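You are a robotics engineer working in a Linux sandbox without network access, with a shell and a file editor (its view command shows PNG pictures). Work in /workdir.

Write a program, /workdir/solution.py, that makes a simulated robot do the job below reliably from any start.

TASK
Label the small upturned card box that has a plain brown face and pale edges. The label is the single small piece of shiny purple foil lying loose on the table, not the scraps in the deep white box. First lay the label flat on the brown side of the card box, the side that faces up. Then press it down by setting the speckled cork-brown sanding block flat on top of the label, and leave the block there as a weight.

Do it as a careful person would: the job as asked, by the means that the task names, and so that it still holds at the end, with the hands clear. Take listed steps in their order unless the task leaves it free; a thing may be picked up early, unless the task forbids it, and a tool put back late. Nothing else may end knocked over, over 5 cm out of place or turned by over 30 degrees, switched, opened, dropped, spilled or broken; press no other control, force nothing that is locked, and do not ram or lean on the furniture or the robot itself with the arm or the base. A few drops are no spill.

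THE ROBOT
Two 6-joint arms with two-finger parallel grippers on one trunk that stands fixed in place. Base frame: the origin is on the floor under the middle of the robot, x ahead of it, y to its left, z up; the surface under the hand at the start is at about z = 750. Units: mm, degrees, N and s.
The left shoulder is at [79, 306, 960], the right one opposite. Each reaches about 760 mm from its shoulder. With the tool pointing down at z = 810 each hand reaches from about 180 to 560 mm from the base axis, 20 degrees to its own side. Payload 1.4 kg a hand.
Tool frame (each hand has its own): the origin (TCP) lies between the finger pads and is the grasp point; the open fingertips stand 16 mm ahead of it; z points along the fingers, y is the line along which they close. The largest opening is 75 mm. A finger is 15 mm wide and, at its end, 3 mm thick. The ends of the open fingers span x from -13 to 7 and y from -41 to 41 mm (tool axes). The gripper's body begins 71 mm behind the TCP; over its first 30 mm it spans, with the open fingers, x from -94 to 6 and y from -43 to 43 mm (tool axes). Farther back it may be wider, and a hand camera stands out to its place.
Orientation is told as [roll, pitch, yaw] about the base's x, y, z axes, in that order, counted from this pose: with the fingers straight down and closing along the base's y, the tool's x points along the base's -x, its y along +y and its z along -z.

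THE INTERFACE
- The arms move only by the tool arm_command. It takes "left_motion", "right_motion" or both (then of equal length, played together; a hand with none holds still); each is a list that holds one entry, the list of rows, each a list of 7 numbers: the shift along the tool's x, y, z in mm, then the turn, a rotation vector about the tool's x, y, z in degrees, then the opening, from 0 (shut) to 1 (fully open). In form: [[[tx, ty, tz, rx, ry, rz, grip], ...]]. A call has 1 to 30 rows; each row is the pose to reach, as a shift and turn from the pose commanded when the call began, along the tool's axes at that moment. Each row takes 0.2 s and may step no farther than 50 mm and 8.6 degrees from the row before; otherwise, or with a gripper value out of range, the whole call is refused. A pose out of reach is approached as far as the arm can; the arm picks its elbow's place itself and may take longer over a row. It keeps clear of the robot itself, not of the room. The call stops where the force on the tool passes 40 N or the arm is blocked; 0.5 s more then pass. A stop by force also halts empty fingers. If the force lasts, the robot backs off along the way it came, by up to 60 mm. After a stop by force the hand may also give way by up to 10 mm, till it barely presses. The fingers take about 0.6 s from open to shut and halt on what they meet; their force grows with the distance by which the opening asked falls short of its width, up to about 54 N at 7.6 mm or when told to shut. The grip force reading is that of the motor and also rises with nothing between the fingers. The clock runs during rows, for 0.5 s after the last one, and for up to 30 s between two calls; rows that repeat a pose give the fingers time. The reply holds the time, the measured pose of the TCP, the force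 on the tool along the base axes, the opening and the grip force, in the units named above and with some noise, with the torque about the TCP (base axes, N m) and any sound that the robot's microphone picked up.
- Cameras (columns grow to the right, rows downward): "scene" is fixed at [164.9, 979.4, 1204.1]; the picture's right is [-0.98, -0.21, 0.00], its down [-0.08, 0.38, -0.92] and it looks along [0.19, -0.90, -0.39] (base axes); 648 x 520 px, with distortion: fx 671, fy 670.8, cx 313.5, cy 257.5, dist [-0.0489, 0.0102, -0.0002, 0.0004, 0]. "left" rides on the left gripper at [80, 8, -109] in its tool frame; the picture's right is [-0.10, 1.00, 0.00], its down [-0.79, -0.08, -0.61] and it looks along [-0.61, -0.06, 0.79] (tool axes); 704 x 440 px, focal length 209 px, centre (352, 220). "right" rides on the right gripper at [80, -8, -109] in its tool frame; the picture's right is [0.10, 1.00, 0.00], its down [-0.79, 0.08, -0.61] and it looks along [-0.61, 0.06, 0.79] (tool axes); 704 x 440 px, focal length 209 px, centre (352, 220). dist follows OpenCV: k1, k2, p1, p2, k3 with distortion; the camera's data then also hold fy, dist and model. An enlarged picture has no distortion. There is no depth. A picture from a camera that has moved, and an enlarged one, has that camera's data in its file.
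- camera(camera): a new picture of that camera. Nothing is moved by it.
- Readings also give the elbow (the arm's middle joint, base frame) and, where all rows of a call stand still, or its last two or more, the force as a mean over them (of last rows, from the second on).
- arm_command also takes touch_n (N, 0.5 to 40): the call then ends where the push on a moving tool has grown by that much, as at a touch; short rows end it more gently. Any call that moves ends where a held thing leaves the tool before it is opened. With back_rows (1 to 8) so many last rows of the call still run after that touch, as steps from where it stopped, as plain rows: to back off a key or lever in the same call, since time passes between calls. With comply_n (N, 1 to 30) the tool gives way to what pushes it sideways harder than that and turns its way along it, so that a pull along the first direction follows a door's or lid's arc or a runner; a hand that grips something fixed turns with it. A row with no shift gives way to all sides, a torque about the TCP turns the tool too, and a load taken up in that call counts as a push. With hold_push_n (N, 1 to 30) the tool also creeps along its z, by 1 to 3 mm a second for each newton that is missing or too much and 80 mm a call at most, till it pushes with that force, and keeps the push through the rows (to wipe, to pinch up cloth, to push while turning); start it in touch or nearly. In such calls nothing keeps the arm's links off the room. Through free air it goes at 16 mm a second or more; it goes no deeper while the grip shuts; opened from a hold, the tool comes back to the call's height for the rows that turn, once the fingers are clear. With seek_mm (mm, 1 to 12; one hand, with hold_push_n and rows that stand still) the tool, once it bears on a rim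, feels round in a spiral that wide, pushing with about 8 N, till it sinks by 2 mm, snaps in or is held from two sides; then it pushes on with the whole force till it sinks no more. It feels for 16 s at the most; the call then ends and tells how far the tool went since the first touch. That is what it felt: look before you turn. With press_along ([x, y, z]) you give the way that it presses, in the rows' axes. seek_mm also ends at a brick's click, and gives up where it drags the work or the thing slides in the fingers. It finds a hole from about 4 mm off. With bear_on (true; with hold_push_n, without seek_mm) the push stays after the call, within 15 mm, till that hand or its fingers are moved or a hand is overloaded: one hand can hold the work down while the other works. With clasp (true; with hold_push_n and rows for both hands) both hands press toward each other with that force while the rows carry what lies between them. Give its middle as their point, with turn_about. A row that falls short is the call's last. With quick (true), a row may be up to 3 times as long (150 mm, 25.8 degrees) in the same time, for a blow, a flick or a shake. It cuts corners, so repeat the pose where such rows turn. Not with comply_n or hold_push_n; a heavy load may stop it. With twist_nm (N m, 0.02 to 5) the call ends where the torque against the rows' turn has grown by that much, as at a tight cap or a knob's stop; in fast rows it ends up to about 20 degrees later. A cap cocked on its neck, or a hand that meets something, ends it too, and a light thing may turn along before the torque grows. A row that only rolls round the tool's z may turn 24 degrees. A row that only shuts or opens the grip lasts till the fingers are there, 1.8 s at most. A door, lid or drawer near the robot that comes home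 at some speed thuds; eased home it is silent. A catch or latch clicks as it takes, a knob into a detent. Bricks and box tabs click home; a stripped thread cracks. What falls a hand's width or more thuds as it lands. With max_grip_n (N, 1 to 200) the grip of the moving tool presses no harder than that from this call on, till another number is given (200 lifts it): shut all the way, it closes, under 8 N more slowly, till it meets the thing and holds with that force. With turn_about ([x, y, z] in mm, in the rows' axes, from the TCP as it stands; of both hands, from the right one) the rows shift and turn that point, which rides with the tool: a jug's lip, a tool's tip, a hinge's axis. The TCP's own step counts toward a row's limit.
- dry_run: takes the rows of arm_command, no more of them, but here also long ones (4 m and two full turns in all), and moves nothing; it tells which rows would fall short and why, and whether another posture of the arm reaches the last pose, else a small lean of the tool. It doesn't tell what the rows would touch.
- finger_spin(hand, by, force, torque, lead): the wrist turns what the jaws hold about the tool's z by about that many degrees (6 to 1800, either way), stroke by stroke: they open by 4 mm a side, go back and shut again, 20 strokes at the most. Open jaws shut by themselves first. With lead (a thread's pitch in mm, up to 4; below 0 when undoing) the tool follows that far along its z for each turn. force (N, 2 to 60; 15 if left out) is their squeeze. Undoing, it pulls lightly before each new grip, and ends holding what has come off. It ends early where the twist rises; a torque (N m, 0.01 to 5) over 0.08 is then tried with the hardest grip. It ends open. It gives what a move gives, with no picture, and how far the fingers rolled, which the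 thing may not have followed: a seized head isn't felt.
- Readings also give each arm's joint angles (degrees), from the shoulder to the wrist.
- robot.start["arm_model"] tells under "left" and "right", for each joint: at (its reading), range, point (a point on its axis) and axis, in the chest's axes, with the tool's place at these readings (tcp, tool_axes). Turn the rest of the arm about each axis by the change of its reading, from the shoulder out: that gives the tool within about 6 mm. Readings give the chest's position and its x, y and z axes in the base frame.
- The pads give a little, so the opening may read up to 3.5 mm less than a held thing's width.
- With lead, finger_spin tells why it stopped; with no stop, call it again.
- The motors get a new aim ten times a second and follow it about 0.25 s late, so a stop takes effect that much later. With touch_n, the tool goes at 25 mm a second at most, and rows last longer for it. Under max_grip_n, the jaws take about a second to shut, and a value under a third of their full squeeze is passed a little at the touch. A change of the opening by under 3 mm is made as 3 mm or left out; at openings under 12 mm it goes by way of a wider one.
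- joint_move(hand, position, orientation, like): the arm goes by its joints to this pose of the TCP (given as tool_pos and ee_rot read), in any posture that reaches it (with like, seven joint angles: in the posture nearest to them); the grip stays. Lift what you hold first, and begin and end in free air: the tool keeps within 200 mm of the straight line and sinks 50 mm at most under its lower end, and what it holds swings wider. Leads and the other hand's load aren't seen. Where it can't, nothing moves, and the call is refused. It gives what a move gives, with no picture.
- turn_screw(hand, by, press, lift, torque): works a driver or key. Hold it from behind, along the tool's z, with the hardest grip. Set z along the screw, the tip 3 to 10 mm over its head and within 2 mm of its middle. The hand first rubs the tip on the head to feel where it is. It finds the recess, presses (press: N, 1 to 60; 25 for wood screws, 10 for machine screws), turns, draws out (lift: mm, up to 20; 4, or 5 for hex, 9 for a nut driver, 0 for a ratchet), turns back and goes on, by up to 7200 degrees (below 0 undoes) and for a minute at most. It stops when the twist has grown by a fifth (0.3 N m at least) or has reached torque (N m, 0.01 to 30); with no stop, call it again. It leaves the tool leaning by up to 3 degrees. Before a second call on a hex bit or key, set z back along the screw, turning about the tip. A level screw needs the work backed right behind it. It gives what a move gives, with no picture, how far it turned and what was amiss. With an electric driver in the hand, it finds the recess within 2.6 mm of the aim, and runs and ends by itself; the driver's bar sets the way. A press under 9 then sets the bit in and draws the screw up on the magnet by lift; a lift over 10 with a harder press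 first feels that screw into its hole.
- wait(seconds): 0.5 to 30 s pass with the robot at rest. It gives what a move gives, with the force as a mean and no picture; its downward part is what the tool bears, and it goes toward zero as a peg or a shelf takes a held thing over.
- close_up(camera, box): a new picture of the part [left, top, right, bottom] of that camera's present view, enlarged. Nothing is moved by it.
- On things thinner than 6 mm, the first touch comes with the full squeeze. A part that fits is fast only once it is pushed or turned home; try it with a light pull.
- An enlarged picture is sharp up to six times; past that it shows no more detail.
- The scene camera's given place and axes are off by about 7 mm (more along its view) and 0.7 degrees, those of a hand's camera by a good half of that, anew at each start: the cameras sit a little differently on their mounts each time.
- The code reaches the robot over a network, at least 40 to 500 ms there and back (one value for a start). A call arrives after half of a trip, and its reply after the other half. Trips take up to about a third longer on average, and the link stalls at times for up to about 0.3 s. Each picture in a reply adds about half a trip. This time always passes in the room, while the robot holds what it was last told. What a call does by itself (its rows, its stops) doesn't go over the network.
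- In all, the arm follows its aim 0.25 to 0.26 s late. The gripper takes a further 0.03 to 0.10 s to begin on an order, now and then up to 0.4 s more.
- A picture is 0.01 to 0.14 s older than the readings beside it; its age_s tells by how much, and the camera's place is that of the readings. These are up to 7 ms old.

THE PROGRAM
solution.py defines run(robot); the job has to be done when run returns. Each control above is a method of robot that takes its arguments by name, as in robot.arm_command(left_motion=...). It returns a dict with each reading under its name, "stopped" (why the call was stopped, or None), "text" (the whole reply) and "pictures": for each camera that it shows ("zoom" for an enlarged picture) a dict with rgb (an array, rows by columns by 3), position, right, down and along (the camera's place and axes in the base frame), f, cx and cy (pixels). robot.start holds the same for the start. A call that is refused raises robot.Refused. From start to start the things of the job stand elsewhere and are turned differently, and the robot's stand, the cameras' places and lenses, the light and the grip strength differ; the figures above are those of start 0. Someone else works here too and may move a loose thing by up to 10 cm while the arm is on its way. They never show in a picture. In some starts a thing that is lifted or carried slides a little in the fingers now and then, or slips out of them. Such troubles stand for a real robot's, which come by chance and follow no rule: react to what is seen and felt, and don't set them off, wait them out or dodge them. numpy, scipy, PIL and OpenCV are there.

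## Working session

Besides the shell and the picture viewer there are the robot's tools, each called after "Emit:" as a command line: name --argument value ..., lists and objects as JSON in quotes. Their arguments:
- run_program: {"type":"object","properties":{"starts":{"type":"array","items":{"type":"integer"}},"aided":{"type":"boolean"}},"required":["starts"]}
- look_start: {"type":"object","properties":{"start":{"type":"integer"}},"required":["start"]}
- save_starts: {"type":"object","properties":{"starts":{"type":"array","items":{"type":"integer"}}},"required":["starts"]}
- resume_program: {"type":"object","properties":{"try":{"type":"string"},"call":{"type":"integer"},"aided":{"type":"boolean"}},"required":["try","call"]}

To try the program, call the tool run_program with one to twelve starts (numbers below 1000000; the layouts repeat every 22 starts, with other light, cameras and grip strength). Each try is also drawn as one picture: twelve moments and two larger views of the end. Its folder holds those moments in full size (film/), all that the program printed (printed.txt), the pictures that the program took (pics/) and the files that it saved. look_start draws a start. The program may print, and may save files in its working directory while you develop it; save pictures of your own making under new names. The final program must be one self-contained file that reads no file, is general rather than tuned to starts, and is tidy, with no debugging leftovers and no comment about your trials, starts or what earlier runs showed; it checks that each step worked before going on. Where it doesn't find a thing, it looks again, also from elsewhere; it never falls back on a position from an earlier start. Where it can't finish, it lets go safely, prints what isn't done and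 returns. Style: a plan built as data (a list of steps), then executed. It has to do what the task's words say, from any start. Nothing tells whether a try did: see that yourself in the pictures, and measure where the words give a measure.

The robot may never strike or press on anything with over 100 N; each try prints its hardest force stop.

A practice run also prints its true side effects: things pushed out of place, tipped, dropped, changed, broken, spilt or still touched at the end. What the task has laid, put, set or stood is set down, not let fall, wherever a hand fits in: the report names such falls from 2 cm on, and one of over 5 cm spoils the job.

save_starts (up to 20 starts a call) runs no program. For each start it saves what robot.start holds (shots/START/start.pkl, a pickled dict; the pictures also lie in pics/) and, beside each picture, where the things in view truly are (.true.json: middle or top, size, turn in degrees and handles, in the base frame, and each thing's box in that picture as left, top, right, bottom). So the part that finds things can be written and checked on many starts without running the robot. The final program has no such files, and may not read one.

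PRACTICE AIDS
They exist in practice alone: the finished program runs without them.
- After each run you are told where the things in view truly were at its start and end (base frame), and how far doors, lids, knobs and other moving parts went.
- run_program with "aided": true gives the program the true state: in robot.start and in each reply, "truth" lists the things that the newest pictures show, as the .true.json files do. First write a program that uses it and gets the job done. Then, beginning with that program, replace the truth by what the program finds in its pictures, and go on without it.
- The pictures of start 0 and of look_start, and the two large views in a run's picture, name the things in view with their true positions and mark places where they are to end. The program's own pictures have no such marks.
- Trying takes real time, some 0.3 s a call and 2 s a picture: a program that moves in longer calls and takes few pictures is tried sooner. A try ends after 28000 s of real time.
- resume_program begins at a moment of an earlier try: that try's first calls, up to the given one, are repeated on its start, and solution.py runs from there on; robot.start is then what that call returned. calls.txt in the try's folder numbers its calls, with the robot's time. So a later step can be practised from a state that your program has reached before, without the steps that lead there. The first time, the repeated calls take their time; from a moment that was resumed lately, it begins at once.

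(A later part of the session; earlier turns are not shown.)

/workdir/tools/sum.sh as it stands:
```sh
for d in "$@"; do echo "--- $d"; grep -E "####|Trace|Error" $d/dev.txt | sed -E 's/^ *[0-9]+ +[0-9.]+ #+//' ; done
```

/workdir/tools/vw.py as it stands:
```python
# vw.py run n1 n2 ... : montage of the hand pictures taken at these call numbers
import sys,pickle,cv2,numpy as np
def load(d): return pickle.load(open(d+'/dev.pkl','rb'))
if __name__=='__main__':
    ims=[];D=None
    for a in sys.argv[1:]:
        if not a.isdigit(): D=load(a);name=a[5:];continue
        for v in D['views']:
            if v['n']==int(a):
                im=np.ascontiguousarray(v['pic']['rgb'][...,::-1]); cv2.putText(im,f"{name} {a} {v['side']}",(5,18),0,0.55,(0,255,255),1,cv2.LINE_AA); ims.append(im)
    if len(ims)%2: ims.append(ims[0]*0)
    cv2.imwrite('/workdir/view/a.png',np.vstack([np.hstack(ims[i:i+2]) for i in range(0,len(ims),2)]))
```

Emit:
run_program --starts '[25,30,35,37,38,39]' --aided true

```text
start 25: the program ran to its end; ended at 270 s after 160 calls; force stops 0; side effects: none; picture: runs/027_start25/film.png
truly, at the start (base frame, mm): offcut of foil middle [425.0, 105.0, 754.0], its own corners [[383.0, 111.0, 761.0], [406.0, 69.0, 754.0], [467.0, 100.0, 756.0], [442.0, 141.0, 760.0]], 100% lying open; upturned card box middle [443.0, 364.0, 784.0], turned 34.0 degrees; sanding block middle [474.0, -93.0, 765.0], turned -74.0 degrees; free end of the tape middle [383.0, -278.0, 828.0], slid to 0.0 (shut 0.0, open 45.0); tape roll middle [467.0, -276.0, 808.0], turned to 0.0 degrees (shut 0.0, open 360.0); red tape dispenser middle [455.0, -276.0, 798.0], turned -89.0 degrees; wooden box middle [419.0, 530.0, 846.0], turned 159.0 degrees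; wooden pot middle [540.0, 88.0, 758.0], turned -50.0 degrees; swivel lid middle [423.0, 546.0, 851.0], turned to -0.0 degrees (shut 0.0, open 135.0); swivel lid middle [356.0, 562.0, 810.0], turned to -0.0 degrees (shut 0.0, open 135.0); swivel lid middle [598.0, 243.0, 780.0], turned to 128.7 degrees (shut 0.0, open 135.0); wooden box middle [357.0, 578.0, 809.0], turned 169.0 degrees; small patterned box middle [432.0, -347.0, 758.0], turned -92.0 degrees; wooden pot middle [598.0, 178.0, 761.0], turned -80.0 degrees; wooden box middle [600.0, 155.0, 763.0], turned -86.0 degrees; wooden pot lid middle [657.0, -88.0, 782.0], turned -108.0 degrees
truly, at the end (base frame, mm): upturned card box middle [443.0, 363.0, 784.0], turned 34.0 degrees; sanding block middle [441.0, 356.0, 834.0], turned -54.0 degrees; free end of the tape middle [383.0, -278.0, 828.0], slid to 0.0 (shut 0.0, open 45.0); tape roll middle [467.0, -276.0, 808.0], turned to 0.0 degrees (shut 0.0, open 360.0); small patterned box middle [432.0, -347.0, 758.0], turned -92.0 degrees; wooden box middle [419.0, 530.0, 846.0], turned 159.0 degrees; red tape dispenser middle [455.0, -276.0, 798.0], turned -89.0 degrees; red gift box lid middle [436.0, -466.0, 783.0], turned -93.0 degrees; swivel lid middle [356.0, 562.0, 810.0], turned to -0.0 degrees (shut 0.0, open 135.0); wooden box middle [357.0, 578.0, 809.0], turned 169.0 degrees; wooden box middle [359.0, 612.0, 809.0], turned 173.0 degrees; swivel lid middle [547.0, 556.0, 866.0], turned to -0.0 degrees (shut 0.0, open 135.0); wooden box middle [547.0, 556.0, 849.0], turned -157.0 degrees; swivel lid middle [598.0, 243.0, 780.0], turned to 128.7 degrees (shut 0.0, open 135.0); ribbon reel middle [633.0, -368.0, 774.0], turned -90.0 degrees;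 wooden pot middle [598.0, 178.0, 761.0], turned -80.0 degrees
truly, parts that move: free end of the tape slides from 0 (shut) to 45 (open) mm: 0 at the start, 0 to 0 on the way, 0 at the end; tape roll turns from 0 (shut) to 360 (open) degrees: 0 at the start, 0 to 0 on the way, 0 at the end; swivel lid turns from 0 (shut) to 135 (open) degrees: -0 at the start, -0 to -0 on the way, -0 at the end; swivel lid turns from 0 (shut) to 135 (open) degrees: -0 at the start, -0 to -0 on the way, -0 at the end; swivel lid turns from 0 (shut) to 135 (open) degrees: 128.7 at the start, 128.7 to 128.7 on the way, 128.7 at the end; swivel lid turns from 0 (shut) to 135 (open) degrees: 0 at the start, 0 to 0 on the way, 0 at the end; swivel lid turns from 0 (shut) to 135 (open) degrees: -0 at the start, -0 to -0 on the way, -0 at the end; swivel lid turns from 0 (shut) to 135 (open) degrees: -0 at the start, -0 to -0 on the way, -0 at the end
Done: the label lies on the box, under the sanding block.

start 30: the program ran to its end; ended at 224 s after 140 calls; force stops 0; side effects: none; picture: runs/027_start30/film.png
truly, at the start (base frame, mm): offcut of foil middle [425.0, 205.0, 754.0], its own corners [[383.0, 211.0, 761.0], [406.0, 169.0, 754.0], [467.0, 200.0, 756.0], [442.0, 241.0, 760.0]], 100% lying open; upturned card box middle [437.0, 332.0, 784.0], turned -3.0 degrees; sanding block middle [432.0, 104.0, 765.0], turned 85.0 degrees; free end of the tape middle [383.0, -178.0, 828.0], slid to 0.0 (shut 0.0, open 45.0); wooden box middle [419.0, 630.0, 846.0], turned 159.0 degrees; swivel lid middle [598.0, 343.0, 780.0], turned to 128.7 degrees (shut 0.0, open 135.0); swivel lid middle [423.0, 646.0, 851.0], turned to -0.0 degrees (shut 0.0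, open 135.0); tape roll middle [467.0, -176.0, 808.0], turned to 0.0 degrees (shut 0.0, open 360.0); red tape dispenser middle [455.0, -176.0, 798.0], turned -89.0 degrees; swivel lid middle [356.0, 662.0, 810.0], turned to -0.0 degrees (shut 0.0, open 135.0); wooden pot middle [598.0, 278.0, 761.0], turned -80.0 degrees; wooden box middle [600.0, 255.0, 763.0], turned -86.0 degrees; wooden pot middle [540.0, 188.0, 758.0], turned -50.0 degrees; wooden box middle [357.0, 678.0, 809.0], turned 169.0 degrees; wooden box middle [460.0, 677.0, 823.0], turned -70.0 degrees; swivel lid middle [547.0, 656.0, 866.0], turned to -0.0 degrees (shut 0.0, open 135.0)
truly, at the end (base frame, mm): offcut of foil middle [438.0, 407.0, 809.0], its own corners [[410.0, 385.0, 819.0], [459.0, 384.0, 819.0], [468.0, 417.0, 803.0], [427.0, 439.0, 795.0]], 71% lying open; upturned card box middle [437.0, 332.0, 784.0], turned -3.0 degrees; sanding block middle [445.0, 327.0, 834.0], turned -98.0 degrees; free end of the tape middle [383.0, -178.0, 828.0], slid to 0.0 (shut 0.0, open 45.0); red gift box lid middle [436.0, -366.0, 783.0], turned -93.0 degrees; small patterned box middle [432.0, -247.0, 758.0], turned -92.0 degrees; tape roll middle [467.0, -176.0, 808.0], turned to 0.0 degrees (shut 0.0, open 360.0); red tape dispenser middle [455.0, -176.0, 798.0], turned -89.0 degrees; lattice lid middle [465.0, -569.0, 784.0], turned to -0.0 degrees (shut 0.0, open 100.0); lattice incense box middle [465.0, -568.0, 765.0], turned -5.0 degrees; wooden pot middle [540.0, 188.0, 758.0], turned -50.0 degrees; swivel lid middle [598.0, 343.0, 780.0], turned to 128.7 degrees (shut 0.0, open 135.0); wooden pot middle [598.0, 278.0, 761.0], turned -80.0 degrees; wooden box middle [600.0, 255.0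, 763.0], turned -86.0 degrees; ribbon reel middle [633.0, -268.0, 774.0], turned -90.0 degrees; ribbon reel middle [638.0, -361.0, 774.0], turned -70.0 degrees
truly, parts that move: free end of the tape slides from 0 (shut) to 45 (open) mm: 0 at the start, 0 to 0 on the way, 0 at the end; swivel lid turns from 0 (shut) to 135 (open) degrees: 128.7 at the start, 128.7 to 128.7 on the way, 128.7 at the end; swivel lid turns from 0 (shut) to 135 (open) degrees: -0 at the start, -0 to -0 on the way, -0 at the end; tape roll turns from 0 (shut) to 360 (open) degrees: 0 at the start, 0 to 0 on the way, 0 at the end; swivel lid turns from 0 (shut) to 135 (open) degrees: -0 at the start, -0 to -0 on the way, -0 at the end; swivel lid turns from 0 (shut) to 135 (open) degrees: -0 at the start, -0 to -0 on the way, -0 at the end; swivel lid turns from 0 (shut) to 135 (open) degrees: 128.7 at the start, 128.7 to 128.7 on the way, 128.7 at the end; lattice lid turns from 0 (shut) to 100 (open) degrees: -0 at the start, -0 to -0 on the way, -0 at the end
pick up the block: the sanding block has gone from under the hand
Done: the label lies on the box, under the sanding block.

start 35: the program ran to its end; ended at 270 s after 133 calls; force stops 0; side effects: none; picture: runs/027_start35/film.png
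truly, at the start (base frame, mm): offcut of foil middle [275.0, 55.0, 754.0], its own corners [[233.0, 61.0, 761.0], [256.0, 19.0, 754.0], [317.0, 50.0, 756.0], [292.0, 91.0, 760.0]], 100% lying open; upturned card box middle [259.0, 253.0, 784.0], turned -83.0 degrees; sanding block middle [325.0, -83.0, 765.0], turned 34.0 degrees; wooden pot middle [390.0, 38.0, 758.0], turned -50.0 degrees; wooden box middle [269.0, 480.0, 846.0], turned 159.0 degrees; swivel lid middle [273.0, 496.0, 851.0], turned to -0.0 degrees (shut 0.0, open 135.0); swivel lid middle [447.0, 193.0, 780.0], turned to 128.7 degrees (shut 0.0, open 135.0); swivel lid middle [397.0, 506.0, 866.0], turned to -0.0 degrees (shut 0.0, open 135.0); wooden box middle [397.0, 506.0, 849.0], turned -157.0 degrees; wooden box middle [450.0, 105.0, 763.0], turned -86.0 degrees; wooden box middle [310.0, 527.0, 823.0], turned -70.0 degrees; wooden pot middle [448.0, 128.0, 761.0], turned -80.0 degrees; wooden pot lid middle [507.0, -138.0, 782.0], turned -108.0 degrees; swivel lid middle [206.0, 512.0, 810.0], turned to -0.0 degrees (shut 0.0, open 135.0); wooden pot middle [505.0, -159.0, 779.0], turned -115.0 degrees; free end of the tape middle [233.0, -328.0, 828.0], slid to 0.0 (shut 0.0, open 45.0)
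truly, at the end (base frame, mm): upturned card box middle [260.0, 255.0, 784.0], turned -83.0 degrees; sanding block middle [266.0, 260.0, 834.0], turned -171.0 degrees; free end of the tape middle [233.0, -328.0, 828.0], slid to 0.0 (shut 0.0, open 45.0); tape roll middle [317.0, -326.0, 808.0], turned to 0.0 degrees (shut 0.0, open 360.0); wooden box middle [269.0, 480.0, 846.0], turned 159.0 degrees; swivel lid middle [273.0, 496.0, 851.0], turned to -0.0 degrees (shut 0.0, open 135.0); ball of spoilt foil middle [449.0, -406.0, 910.0], turned 98.0 degrees; red tape dispenser middle [305.0, -326.0, 798.0], turned -89.0 degrees; small patterned box middle [282.0, -397.0, 758.0], turned -92.0 degrees; swivel lid middle [397.0, 506.0, 866.0], turned to -0.0 degrees (shut 0.0, open 135.0); swivel lid middle [206.0, 512.0, 810.0], turned to -0.0 degrees (shut 0.0, open 135.0); wooden box middle [310.0, 527.0, 823.0], turned -70.0 degrees; wooden box middle [397.0, 506.0, 849.0], turned -157.0 degrees; wooden box middle [207.0, 528.0, 809.0], turned 169.0 degrees; red gift box lid middle [286.0, -516.0, 783.0], turned -93.0 degrees; swivel lid middle [208.0, 546.0, 809.0], turned to 0.0 degrees (shut 0.0, open 135.0)
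truly, parts that move: swivel lid turns from 0 (shut) to 135 (open) degrees: -0 at the start, -0 to -0 on the way, -0 at the end; swivel lid turns from 0 (shut) to 135 (open) degrees: 128.7 at the start, 128.7 to 128.7 on the way, 128.7 at the end; swivel lid turns from 0 (shut) to 135 (open) degrees: -0 at the start, -0 to -0 on the way, -0 at the end; swivel lid turns from 0 (shut) to 135 (open) degrees: -0 at the start, -0 to -0 on the way, -0 at the end; free end of the tape slides from 0 (shut) to 45 (open) mm: 0 at the start, 0 to 0 on the way, 0 at the end; tape roll turns from 0 (shut) to 360 (open) degrees: 0 at the start, 0 to 0 on the way, 0 at the end; swivel lid turns from 0 (shut) to 135 (open) degrees: 128.7 at the start, 128.7 to 128.7 on the way, 128.7 at the end; swivel lid turns from 0 (shut) to 135 (open) degrees: 0 at the start, 0 to 0 on the way, 0 at the end
pick up the label: the fingertips slid over the label
Done: the label lies on the box, under the sanding block.

start 37: the program ran to its end; ended at 210 s after 120 calls; force stops 0; side effects: none; picture: runs/027_start37/film.png
truly, at the start (base frame, mm): offcut of foil middle [375.0, 155.0, 754.0], its own corners [[333.0, 161.0, 761.0], [356.0, 119.0, 754.0], [417.0, 150.0, 756.0], [392.0, 191.0, 760.0]], 100% lying open; upturned card box middle [423.0, 387.0, 784.0], turned -43.0 degrees; sanding block middle [447.0, -29.0, 765.0], turned 63.0 degrees; free end of the tape middle [333.0, -228.0, 828.0], slid to 0.0 (shut 0.0, open 45.0); swivel lid middle [548.0, 293.0, 780.0], turned to 128.7 degrees (shut 0.0, open 135.0); wooden box middle [369.0, 580.0, 846.0], turned 159.0 degrees; tape roll middle [417.0, -226.0, 808.0], turned to 0.0 degrees (shut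 0.0, open 360.0); swivel lid middle [373.0, 596.0, 851.0], turned to -0.0 degrees (shut 0.0, open 135.0); wooden pot middle [490.0, 138.0, 758.0], turned -50.0 degrees; red tape dispenser middle [405.0, -226.0, 798.0], turned -89.0 degrees; wooden pot middle [548.0, 228.0, 761.0], turned -80.0 degrees; wooden box middle [550.0, 205.0, 763.0], turned -86.0 degrees; swivel lid middle [306.0, 612.0, 810.0], turned to -0.0 degrees (shut 0.0, open 135.0); wooden box middle [307.0, 628.0, 809.0], turned 169.0 degrees; wooden box middle [410.0, 627.0, 823.0], turned -70.0 degrees; swivel lid middle [497.0, 606.0, 866.0], turned to -0.0 degrees (shut 0.0, open 135.0)
truly, at the end (base frame, mm): upturned card box middle [423.0, 388.0, 784.0], turned -43.0 degrees; sanding block middle [426.0, 398.0, 834.0], turned -132.0 degrees; free end of the tape middle [333.0, -228.0, 828.0], slid to 0.0 (shut 0.0, open 45.0); red gift box lid middle [386.0, -416.0, 783.0], turned -93.0 degrees; tape roll middle [417.0, -226.0, 808.0], turned to 0.0 degrees (shut 0.0, open 360.0); small patterned box middle [382.0, -297.0, 758.0], turned -92.0 degrees; red tape dispenser middle [405.0, -226.0, 798.0], turned -89.0 degrees; ball of spoilt foil middle [549.0, -306.0, 910.0], turned 98.0 degrees; wooden box middle [369.0, 580.0, 846.0], turned 159.0 degrees; offcut of foil middle [561.0, -366.0, 933.0], its own corners [[522.0, -327.0, 920.0], [549.0, -421.0, 932.0], [602.0, -405.0, 946.0], [576.0, -313.0, 927.0]], 100% lying open; swivel lid middle [373.0, 596.0, 851.0], turned to -0.0 degrees (shut 0.0, open 135.0); ball of spoilt foil middle [570.0, -353.0, 911.0], turned -168.0 degrees; swivel lid middle [306.0, 612.0, 810.0], turned to -0.0 degrees (shut 0.0, open 135.0); wooden box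 middle [307.0, 628.0, 809.0], turned 169.0 degrees; ball of spoilt foil middle [599.0, -402.0, 910.0], turned -27.0 degrees; swivel lid middle [308.0, 646.0, 809.0], turned to 0.0 degrees (shut 0.0, open 135.0)
truly, parts that move: free end of the tape slides from 0 (shut) to 45 (open) mm: 0 at the start, 0 to 0 on the way, 0 at the end; swivel lid turns from 0 (shut) to 135 (open) degrees: 128.7 at the start, 128.7 to 128.7 on the way, 128.7 at the end; tape roll turns from 0 (shut) to 360 (open) degrees: 0 at the start, 0 to 0 on the way, 0 at the end; swivel lid turns from 0 (shut) to 135 (open) degrees: -0 at the start, -0 to -0 on the way, -0 at the end; swivel lid turns from 0 (shut) to 135 (open) degrees: -0 at the start, -0 to -0 on the way, -0 at the end; swivel lid turns from 0 (shut) to 135 (open) degrees: -0 at the start, -0 to -0 on the way, -0 at the end; swivel lid turns from 0 (shut) to 135 (open) degrees: 0 at the start, 0 to 0 on the way, 0 at the end; swivel lid turns from 0 (shut) to 135 (open) degrees: -0 at the start, -0 to -0 on the way, -0 at the end
Done: the label lies on the box, under the sanding block.

start 38: the program ran to its end; ended at 239 s after 129 calls; force stops 0; side effects: none; picture: runs/027_start38/film.png
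truly, at the start (base frame, mm): offcut of foil middle [375.0, 55.0, 754.0], its own corners [[333.0, 61.0, 761.0], [356.0, 19.0, 754.0], [417.0, 50.0, 756.0], [392.0, 91.0, 760.0]], 100% lying open; upturned card box middle [416.0, 275.0, 784.0], turned -45.0 degrees; sanding block middle [457.0, -143.0, 765.0], turned 174.0 degrees; wooden box middle [369.0, 480.0, 846.0], turned 159.0 degrees; swivel lid middle [373.0, 496.0, 851.0], turned to -0.0 degrees (shut 0.0, open 135.0); swivel lid middle [547.0, 193.0, 780.0], turned to 128.7 degrees (shut 0.0, open 135.0); wooden pot middle [490.0, 38.0, 758.0], turned -50.0 degrees; free end of the tape middle [333.0, -328.0, 828.0], slid to 0.0 (shut 0.0, open 45.0); wooden pot middle [548.0, 128.0, 761.0], turned -80.0 degrees; swivel lid middle [306.0, 512.0, 810.0], turned to -0.0 degrees (shut 0.0, open 135.0); wooden box middle [550.0, 105.0, 763.0], turned -86.0 degrees; wooden box middle [307.0, 528.0, 809.0], turned 169.0 degrees; swivel lid middle [497.0, 506.0, 866.0], turned to -0.0 degrees (shut 0.0, open 135.0); wooden box middle [410.0, 527.0, 823.0], turned -70.0 degrees; tape roll middle [417.0, -326.0, 808.0], turned to 0.0 degrees (shut 0.0, open 360.0); wooden box middle [497.0, 506.0, 849.0], turned -157.0 degrees
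truly, at the end (base frame, mm): upturned card box middle [416.0, 275.0, 784.0], turned -45.0 degrees; sanding block middle [418.0, 276.0, 834.0], turned -139.0 degrees; free end of the tape middle [333.0, -328.0, 828.0], slid to 0.0 (shut 0.0, open 45.0); wooden box middle [369.0, 480.0, 846.0], turned 159.0 degrees; swivel lid middle [373.0, 496.0, 851.0], turned to -0.0 degrees (shut 0.0, open 135.0); tape roll middle [417.0, -326.0, 808.0], turned to 0.0 degrees (shut 0.0, open 360.0); swivel lid middle [306.0, 512.0, 810.0], turned to -0.0 degrees (shut 0.0, open 135.0); red tape dispenser middle [405.0, -326.0, 798.0], turned -89.0 degrees; wooden box middle [307.0, 528.0, 809.0], turned 169.0 degrees; small patterned box middle [382.0, -397.0, 758.0], turned -92.0 degrees; swivel lid middle [308.0, 546.0, 809.0], turned to 0.0 degrees (shut 0.0, open 135.0); wooden box middle [410.0, 527.0, 823.0], turned -70.0 degrees; wooden box middle [309.0, 562.0, 809.0], turned 173.0 degrees; swivel lid middle [340.0, 571.0, 827.0], turned to -0.0 degrees (shut 0.0, open 135.0); wooden box middle [356.0, 573.0, 827.0], turned -82.0 degrees; red gift box lid middle [386.0, -516.0, 783.0], turned -93.0 degrees
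truly, parts that move: swivel lid turns from 0 (shut) to 135 (open) degrees: -0 at the start, -0 to -0 on the way, -0 at the end; swivel lid turns from 0 (shut) to 135 (open) degrees: 128.7 at the start, 128.7 to 128.7 on the way, 128.7 at the end; free end of the tape slides from 0 (shut) to 45 (open) mm: 0 at the start, 0 to 0 on the way, 0 at the end; swivel lid turns from 0 (shut) to 135 (open) degrees: -0 at the start, -0 to -0 on the way, -0 at the end; swivel lid turns from 0 (shut) to 135 (open) degrees: -0 at the start, -0 to -0 on the way, -0 at the end; tape roll turns from 0 (shut) to 360 (open) degrees: 0 at the start, 0 to 0 on the way, 0 at the end; swivel lid turns from 0 (shut) to 135 (open) degrees: 0 at the start, 0 to 0 on the way, 0 at the end; swivel lid turns from 0 (shut) to 135 (open) degrees: 0 at the start, 0 to 0 on the way, 0 at the end
Done: the label lies on the box, under the sanding block.

start 39: the program ran to its end; ended at 249 s after 138 calls; force stops 0; side effects: none; picture: runs/027_start39/film.png
truly, at the start (base frame, mm): offcut of foil middle [275.0, 55.0, 754.0], its own corners [[233.0, 61.0, 761.0], [256.0, 19.0, 754.0], [317.0, 50.0, 756.0], [292.0, 91.0, 760.0]], 100% lying open; upturned card box middle [328.0, 301.0, 784.0], turned -58.0 degrees; sanding block middle [276.0, -132.0, 765.0], turned -101.0 degrees; wooden pot middle [390.0, 38.0, 758.0], turned -50.0 degrees; wooden pot lid middle [507.0, -138.0, 782.0], turned -108.0 degrees; wooden pot middle [505.0, -159.0, 779.0], turned -115.0 degrees; wooden pot lid middle [503.0, -192.0, 774.0], turned -87.0 degrees; swivel lid middle [447.0, 193.0, 780.0], turned to 128.7 degrees (shut 0.0, open 135.0); wooden pot middle [536.0, -150.0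, 783.0], turned 123.0 degrees; wooden box middle [450.0, 105.0, 763.0], turned -86.0 degrees; wooden pot middle [535.0, -136.0, 762.0], turned 165.0 degrees; wooden pot middle [497.0, -205.0, 762.0], turned -142.0 degrees; wooden pot lid middle [534.0, -177.0, 774.0], turned -86.0 degrees; wooden pot middle [502.0, -227.0, 780.0], turned -95.0 degrees; wooden pot middle [448.0, 128.0, 761.0], turned -80.0 degrees; tape roll middle [317.0, -326.0, 808.0], turned to 0.0 degrees (shut 0.0, open 360.0)
truly, at the end (base frame, mm): upturned card box middle [329.0, 303.0, 784.0], turned -58.0 degrees; sanding block middle [323.0, 307.0, 834.0], turned 32.0 degrees; free end of the tape middle [233.0, -328.0, 828.0], slid to 0.0 (shut 0.0, open 45.0); tape roll middle [317.0, -326.0, 808.0], turned to 0.0 degrees (shut 0.0, open 360.0); wooden box middle [269.0, 480.0, 846.0], turned 159.0 degrees; swivel lid middle [273.0, 496.0, 851.0], turned to -0.0 degrees (shut 0.0, open 135.0); red tape dispenser middle [305.0, -326.0, 798.0], turned -89.0 degrees; ball of spoilt foil middle [449.0, -406.0, 910.0], turned 98.0 degrees; small patterned box middle [282.0, -397.0, 758.0], turned -92.0 degrees; swivel lid middle [206.0, 512.0, 810.0], turned to -0.0 degrees (shut 0.0, open 135.0); swivel lid middle [397.0, 506.0, 866.0], turned to -0.0 degrees (shut 0.0, open 135.0); wooden box middle [310.0, 527.0, 823.0], turned -70.0 degrees; wooden box middle [397.0, 506.0, 849.0], turned -157.0 degrees; wooden box middle [207.0, 528.0, 809.0], turned 169.0 degrees; swivel lid middle [310.0, 527.0, 806.0], turned to 0.0 degrees (shut 0.0, open 135.0); wooden box middle [291.0, 504.0, 779.0], turned -5.0 degrees
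truly, parts that move: swivel lid turns from 0 (shut) to 135 (open) degrees: 128.7 at the start, 128.7 to 128.7 on the way, 128.7 at the end; tape roll turns from 0 (shut) to 360 (open) degrees: 0 at the start, 0 to 0 on the way, 0 at the end; free end of the tape slides from 0 (shut) to 45 (open) mm: 0 at the start, 0 to 0 on the way, 0 at the end; swivel lid turns from 0 (shut) to 135 (open) degrees: 128.7 at the start, 128.7 to 128.7 on the way, 128.7 at the end; swivel lid turns from 0 (shut) to 135 (open) degrees: -0 at the start, -0 to -0 on the way, -0 at the end; swivel lid turns from 0 (shut) to 135 (open) degrees: -0 at the start, -0 to -0 on the way, -0 at the end; swivel lid turns from 0 (shut) to 135 (open) degrees: 0 at the start, 0 to 0 on the way, 0 at the end; swivel lid turns from 0 (shut) to 135 (open) degrees: 0 at the start, 0 to 0 on the way, 0 at the end
Done: the label lies on the box, under the sanding block.
```

```bash
cd /workdir; sh tools/sum.sh runs/027_* | grep -vE "^ (lay|smoo|set) |withdrawn sand" | cut -c1-200 | uniq
```

```text
--- runs/027_start25
 pick foil[425, 107, 861] L44/46 W44/36 y27 z[5, 0, 8, 8] o0.69 
   withdrawn foil[447, 364, 823] L55/47 W42/37 y121 z[2, 10, 7, 0] o0.77
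   withdrawn foil[448, 371, 822] L54/49 W48/46 y121 z[1, 0, 3, 13] o0.84
   withdrawn foil[447, 358, 821] L57/51 W47/47 y123 z[0, 3, 3, 6] o0.88
   withdrawn foil[445, 366, 821] L57/51 W47/47 y125 z[0, 2, 3, 5] o0.88
   withdrawn foil[446, 354, 821] L57/52 W48/48 y125 z[0, 2, 3, 5] o0.87
 pick foil[446, 354, 821] L57/52 W48/48 y125 z[0, 2, 3, 5] o0.87 
 END t270 foil[447, 353, 819] L59/52 W47/49 y126 z[0, 0, 0, 0] o0.87 card[443.0, 363.0, 784.0] y34.0 ft[750.0, 819.0] sand[441.0, 356.0, 834.0] y-54.0 ft[819.0, 849.0]
--- runs/027_start30
 pick foil[426, 207, 863] L50/34 W48/45 y15 z[0, 3, 10, 12] o0.74 
   withdrawn foil[435, 323, 823] L55/45 W49/46 y79 z[0, 3, 4, 7] o0.83
   withdrawn foil[437, 319, 822] L52/51 W48/46 y88 z[0, 0, 1, 6] o0.78
   withdrawn foil[435, 314, 823] L54/39 W47/47 y87 z[12, 0, 1, 3] o0.78
   withdrawn foil[437, 317, 822] L44/41 W46/48 y91 z[13, 2, 0, 0] o0.71
   withdrawn foil[434, 316, 822] L58/35 W48/47 y88 z[8, 4, 8, 0] o0.76
   withdrawn foil[437, 326, 823] L57/34 W47/48 y87 z[8, 0, 0, 2] o0.75
!!!!! pick up the block Setback('the sanding block has gone from under the hand') foil[437, 326, 823] L57/34 W47/48 y87 z[8, 0, 0, 2] o0.75
 pick foil[437, 326, 823] L57/34 W47/48 y87 z[8, 0, 0, 2] o0.75 
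 END t224 foil[438, 407, 809] L57/34 W49/47 y73 z[24, 24, 8, 0] o0.71 card[437.0, 332.0, 784.0] y-3.0 ft[750.0, 819.0] sand[445.0, 327.0, 834.0] y-98.0 ft[819.0, 849.0]
--- runs/027_start35
!!!!! pick up the label Setback('the fingertips slid over the label') foil[283, 57, 754] L60/52 W43/44 y28 z[9, 0, 6, 5] o0.88
 pick foil[283, 55, 866] L34/32 W44/34 y21 z[0, 0, 3, 3] o0.52 
   withdrawn foil[261, 250, 822] L45/49 W45/39 y10 z[0, 0, 7, 5] o0.74
   withdrawn foil[259, 250, 822] L40/55 W47/42 y7 z[3, 1, 0, 9] o0.75
   withdrawn foil[269, 259, 821] L52/50 W48/47 y15 z[4, 0, 6, 7] o0.82
   withdrawn foil[265, 256, 821] L52/50 W46/47 y12 z[6, 0, 7, 7] o0.82
   withdrawn foil[264, 260, 822] L50/51 W46/47 y10 z[7, 0, 4, 3] o0.79
 pick foil[264, 260, 822] L50/51 W46/47 y10 z[7, 0, 4, 3] o0.79 
 END t270 foil[264, 261, 819] L51/53 W46/49 y9 z[0, 0, 0, 0] o0.81 card[260.0, 255.0, 784.0] y-83.0 ft[750.0, 819.0] sand[266.0, 260.0, 834.0] y-171.0 ft[819.0, 849.0]
--- runs/027_start37
 pick foil[375, 159, 862] L52/47 W48/30 y30 z[0, 1, 8, 2] o0.71 
   withdrawn foil[422, 379, 823] L58/52 W47/40 y44 z[1, 0, 5, 5] o0.84
   withdrawn foil[433, 387, 822] L57/54 W45/45 y46 z[5, 0, 4, 5] o0.90
   withdrawn foil[422, 383, 822] L59/52 W46/45 y48 z[7, 2, 4, 0] o0.89
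   withdrawn foil[419, 377, 821] L59/55 W47/49 y46 z[11, 3, 0, 4] o0.98
   withdrawn foil[422, 397, 822] L63/54 W47/49 y47 z[5, 1, 0, 6] o0.92
 pick foil[422, 397, 822] L63/54 W47/49 y47 z[5, 1, 0, 6] o0.92 
 END t210 foil[422, 397, 819] L66/56 W49/50 y46 z[0, 0, 0, 0] o0.97 card[423.0, 388.0, 784.0] y-43.0 ft[750.0, 819.0] sand[426.0, 398.0, 834.0] y-132.0 ft[819.0, 849.0]
--- runs/027_start38
 pick foil[375, 57, 863] L49/34 W47/44 y21 z[0, 0, 7, 10] o0.69 
   withdrawn foil[415, 277, 823] L62/49 W48/43 y41 z[1, 2, 0, 0] o0.85
   withdrawn foil[411, 271, 822] L63/51 W47/45 y37 z[8, 9, 0, 7] o0.88
   withdrawn foil[416, 281, 822] L64/47 W48/46 y42 z[0, 4, 4, 7] o0.94
 pick foil[416, 281, 822] L64/47 W48/46 y42 z[0, 4, 4, 7] o0.94 
 END t239 foil[416, 281, 819] L67/52 W49/49 y42 z[0, 0, 0, 0] o0.98 card[416.0, 275.0, 784.0] y-45.0 ft[750.0, 819.0] sand[418.0, 276.0, 834.0] y-139.0 ft[819.0, 849.0]
--- runs/027_start39
 pick foil[276, 56, 865] L40/48 W41/37 y21 z[0, 4, 2, 3] o0.58 
   withdrawn foil[321, 295, 824] L40/53 W43/38 y24 z[0, 1, 1, 2] o0.69
   withdrawn foil[326, 297, 823] L47/64 W43/41 y26 z[8, 0, 4, 14] o0.86
   withdrawn foil[323, 307, 823] L46/62 W43/46 y27 z[2, 6, 0, 4] o0.87
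   withdrawn foil[331, 311, 821] L48/64 W45/47 y29 z[1, 0, 2, 1] o0.93
   withdrawn foil[324, 311, 821] L48/63 W45/48 y29 z[1, 1, 2, 0] o0.93
 pick foil[324, 311, 821] L48/63 W45/48 y29 z[1, 1, 2, 0] o0.93 
 END t249 foil[325, 311, 819] L52/67 W46/50 y29 z[0, 0, 0, 0] o0.95 card[329.0, 303.0, 784.0] y-58.0 ft[750.0, 819.0] sand[323.0, 307.0, 834.0] y32.0 ft[819.0, 849.0]
```

```bash
cd /workdir; sed -n '/===== pick up the block/,$p' runs/027_start30/dev.txt | cut -c1-215
```

```text
105 155.4 ===== pick up the block
106 159.3 l move [ 453.8   86.9  864. ] y-28 p0 v36 err [ 0.4  0.9  0.2] dy0.4 F [-7.   4.8 -1.7] w75.0 
107 159.3 l LOOK  sand[ -4.5 -12.5  -0.8]  | b [ 0.4  3.4  2.1] sd [ 0.5  0.5  1.3] tw-5.3 m [  7.1   1.5 -11. ] 22 
108 163.8 l move [ 427.9   95.4  864. ] y-96 p0 v36 err [-0.1  0.8 -1.6] dy-0.0 F [ 2.9 -0.8 -0.2] w75.0 
109 165.6 l move [ 427.9   95.4  794. ] y-96 p0 v22 err [ 0.1 -0.9 -0. ] dy-0.1 F [ 0.   0.5  2. ] w75.0 
110 165.6 l LOOK  sand[ -8.5 -13.9  -1.2]  | b [ 0.5  3.5  1.9] sd [ 0.5  0.6  1.5] tw-5.3 m [  7.1   1.5 -11. ] 23 
110 165.6 ####!!!!! pick up the block Setback('the sanding block has gone from under the hand') foil[437, 326, 823] L57/34 W47/48 y87 z[8, 0, 0, 2] o0.75
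111 168.0 l move [ 429.9   96.1  864. ] y-96 p0 v22 err [-1.1 -0.9 -1.9] dy0.0 F [-3.5  2.4 -2.1] w75.0 
111 168.0 ===== pick up the block
112 171.7 l move [407.9 -16.7 864. ] y-42 p0 v36 err [-0.9  1.1 -2.1] dy-0.1 F [-4.5  5.4 -1.3] w75.0 
113 171.7 l LOOK  sand[ -6.8 -17.3  -0.6]  | b [ 0.5  3.5  1.5] sd [ 0.6  0.6  1.4] tw-5.2 m [  7.1   1.5 -11.1] 24 
114 175.5 l move [ 391.5    0.7  864. ] y-95 p0 v36 err [-0.4  0.2 -2. ] dy-0.1 F [ 1.  -0.6 -2. ] w75.0 
115 177.4 l move [ 391.5    0.7  794. ] y-95 p0 v22 err [ 1.   0.  -0.2] dy-0.2 F [-0.7  0.6  2.5] w75.0 
116 177.4 l LOOK  sand[ -7.2 -11.8  -0.7]  | b [ 0.6  3.5  2.8] sd [ 0.6  0.7  1. ] tw-5.2 m [  7.1   1.5 -11.1] 24 
117 179.2 l move [ 391.2    6.2  794. ] y-95 p0 v22 err [-2.1  1.4 -4.5] dy0.1 F [ 5.  -5.  -1.1] w75.0 
118 180.4 l move [ 391.2    6.2  794. ] y-95 p0 v10 err [ 0.7  1.8 -1.5] dy0.1 F [ 1.7 -2.1 -1.1] w75.0 
119 180.4 l LOOK  sand[ -6.9 -12.   -0.7]  | b [ 0.6  3.5  2.8] sd [ 0.7  0.7  0.9] tw-5.2 m [  7.1   1.5 -11.1] 24 
120 184.1 l move [ 391.4    5.9  760. ] y-95 p0 v5 err [-0.9 -0.8  0.8] dy-0.0 F [-0.3 -0.2  1.8] w75.0 
121 185.7 l grip 50.0 w 61.1 F 1.5 [ 390.4    5.8  759.3] foil[437, 326, 823] L57/34 W47/48 y87 z[8, 0, 0, 2] o0.75 sand[399.0, 14.0, 765.0] y86.0 ft[750.0, 780.0]
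122 187.7 l move [ 390.4    5.8  779.3] y-95 p0 v5 err [-1.2  1.3 -2.6] dy0.0 F [-0.5  0.9 -2. ] w61.1 sand[398.0, 15.0, 781.0] y86.0 ft[766.0, 796.0]
123 189.8 l move [ 389.2    7.1  864. ] y-95 p0 v22 err [ 0.   0.2 -3.1] dy0.0 F [ 2.9 -2.7 -2.2] w60.8 sand[398.0, 15.0, 843.0] y86.0 ft[828.0, 858.0]
124 189.8 l LOOK   | b [ 0.6  3.5  2.8] sd [ 0.7  0.7  0.9] tw-5.2 m [  7.1   1.5 -11.1] 24 hold [ 4.  0.] 9.3
124 189.8 #### pick foil[437, 326, 823] L57/34 W47/48 y87 z[8, 0, 0, 2] o0.75 
124 189.8 ===== set the block on the label
126 201.7 l move [ 551.3  328.8  895. ] y79 p0 v22 err [ 0.  -0.7 -1.1] dy-0.1 F [-6.7 -2.1 -2.4] w60.8 sand[544.0, 326.0, 875.0] y-101.0 ft[855.0, 895.0]
127 201.7 l LOOK  card[10.5  6.4 -0.6] labe[12.4  6.8 -4.8]^ len55 o0.70 | b [ 1.6  2.3  0.4] sd [ 0.3  0.3  1. ] tw-5.0 m [  7.1   1.5 -11.1] 24 hold [ 4.  0.] 9.3
128 205.0 l move [ 448.8  328.8  864. ] y82 p0 v22 err [-1.3 -0.1 -2.4] dy0.1 F [ 4.8  0.8 -0.3] w60.8 sand[442.0, 327.0, 845.0] y-98.0 ft[826.0, 864.0]
129 206.2 l move [ 448.8  328.8  850.3] y82 p0 v10 err [-0.1  1.5  2.3] dy0.1 F [ 0.9  0.   3.1] w60.8 sand[444.0, 328.0, 837.0] y-98.0 ft[819.0, 856.0]
130 206.2 l LOOK   | b [ 1.6  2.3  0.4] sd [ 0.3  0.3  1. ] tw-5.0 m [  7.1   1.5 -11.1] 24 hold [ 4.  0.] 9.3
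131 208.5 l move [ 448.8  328.8  840.3] y82 p0 v5 err [ 0.2 -1.1  9.4] dy-0.4 F [-4.  -0.6  8.2] w60.8 sand[444.0, 326.0, 835.0] y-98.0 ft[818.0, 853.0]
132 209.3     step z849.6 F [-1.5  0.9  7.9] sand[444.0, 326.0, 835.0] y-98.0 ft[818.0, 852.0] foil[438, 362, 821] 
133 210.1     step z849.3 F [ 1.2  1.6  8.5] sand[444.0, 326.0, 835.0] y-98.0 ft[818.0, 852.0] foil[438, 382, 821] 
134 211.5 l grip 75.0 w 74.7 F 3.0 [ 447.8  329.7  837.8] foil[438, 407, 809] L57/34 W49/47 y73 z[24, 24, 8, 0] o0.71 sand[445.0, 327.0, 834.0] y-98.0 ft[819.0, 849.0]
135 214.8 l move [ 447.8  329.7  875.8] y82 p0 v5 err [-0.3 -0.9 -0.3] dy0.0 F [ 1.1  0.8 -3.1] w74.7 
136 215.8 l grip 75.0 w 74.7 F -2.0 [ 447.6  328.8  875.6] foil[438, 407, 809] L57/34 W49/47 y73 z[24, 24, 8, 0] o0.71 sand[445.0, 327.0, 834.0] y-98.0 ft[819.0, 849.0]
136 215.8 ####   withdrawn sand[445.0, 327.0, 834.0] y-98.0 ft[819.0, 849.0]
137 217.4 l move [ 454.3  357.3  919. ] y79 p0 v36 err [-0.5  0.2 -0.6] dy0.1 F [-4.5 -3.  -1.2] w74.7 
138 217.4 l LOOK  card[ 8.1  5.3 -0.4] sand[ 5.9  5.5 -0.1]^  | b [ 1.6  2.3 -0.2] sd [ 0.5  0.4  1.2] tw-5.0 m [  7.1   1.5 -11. ] 25 
138 217.4 #### set  foil[438, 407, 809] L57/34 W49/47 y73 z[24, 24, 8, 0] o0.71 sand[445.0, 327.0, 834.0] y-98.0 ft[819.0, 849.0]
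138 217.4 ===== take the hands clear
139 219.2 l move [ 454.9  355.7  975. ] y78 p0 v36 err [-0.7 -0.1  1.1] dy-0.4 F [-5.5 -1.  -2.2] w74.7 
140 223.8 l move [ 260.  340.  975.] y-0 p0 v36 err [-1.  -0.9  0.2] dy-0.0 F [ 2.4  1.9  1.3] w74.7 
140 223.8 #### END t224 foil[438, 407, 809] L57/34 W49/47 y73 z[24, 24, 8, 0] o0.71 card[437.0, 332.0, 784.0] y-3.0 ft[750.0, 819.0] sand[445.0, 327.0, 834.0] y-98.0 ft[819.0, 849.0]
```

View /workdir/runs/027_start30/film.png

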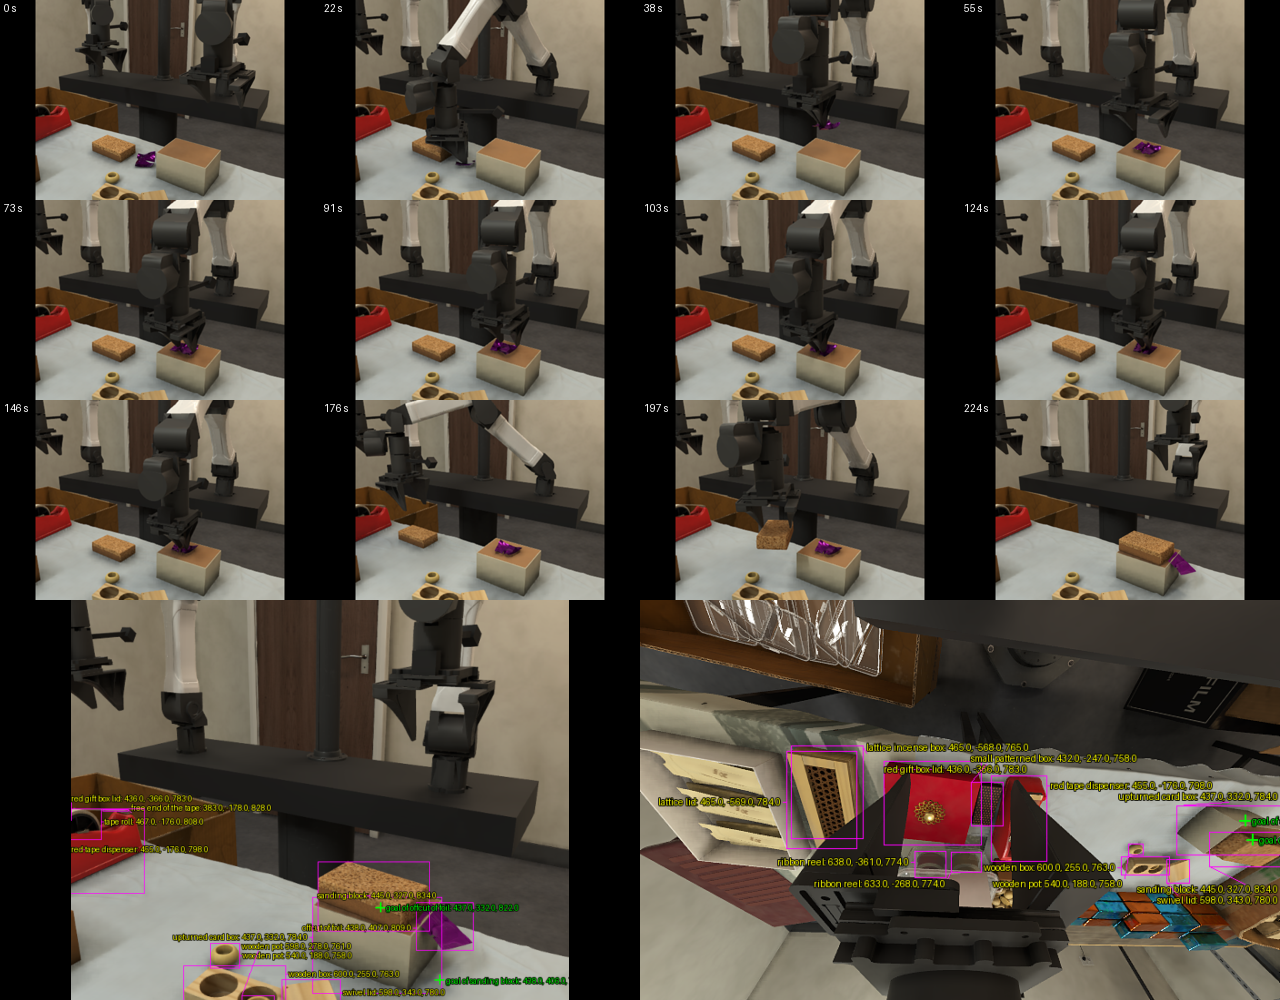

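```bash
cd /workdir; python3 tools/vw.py runs/027_start30 124 127 130 138 runs/024_start23 158 164
```

```text
(no output)
```

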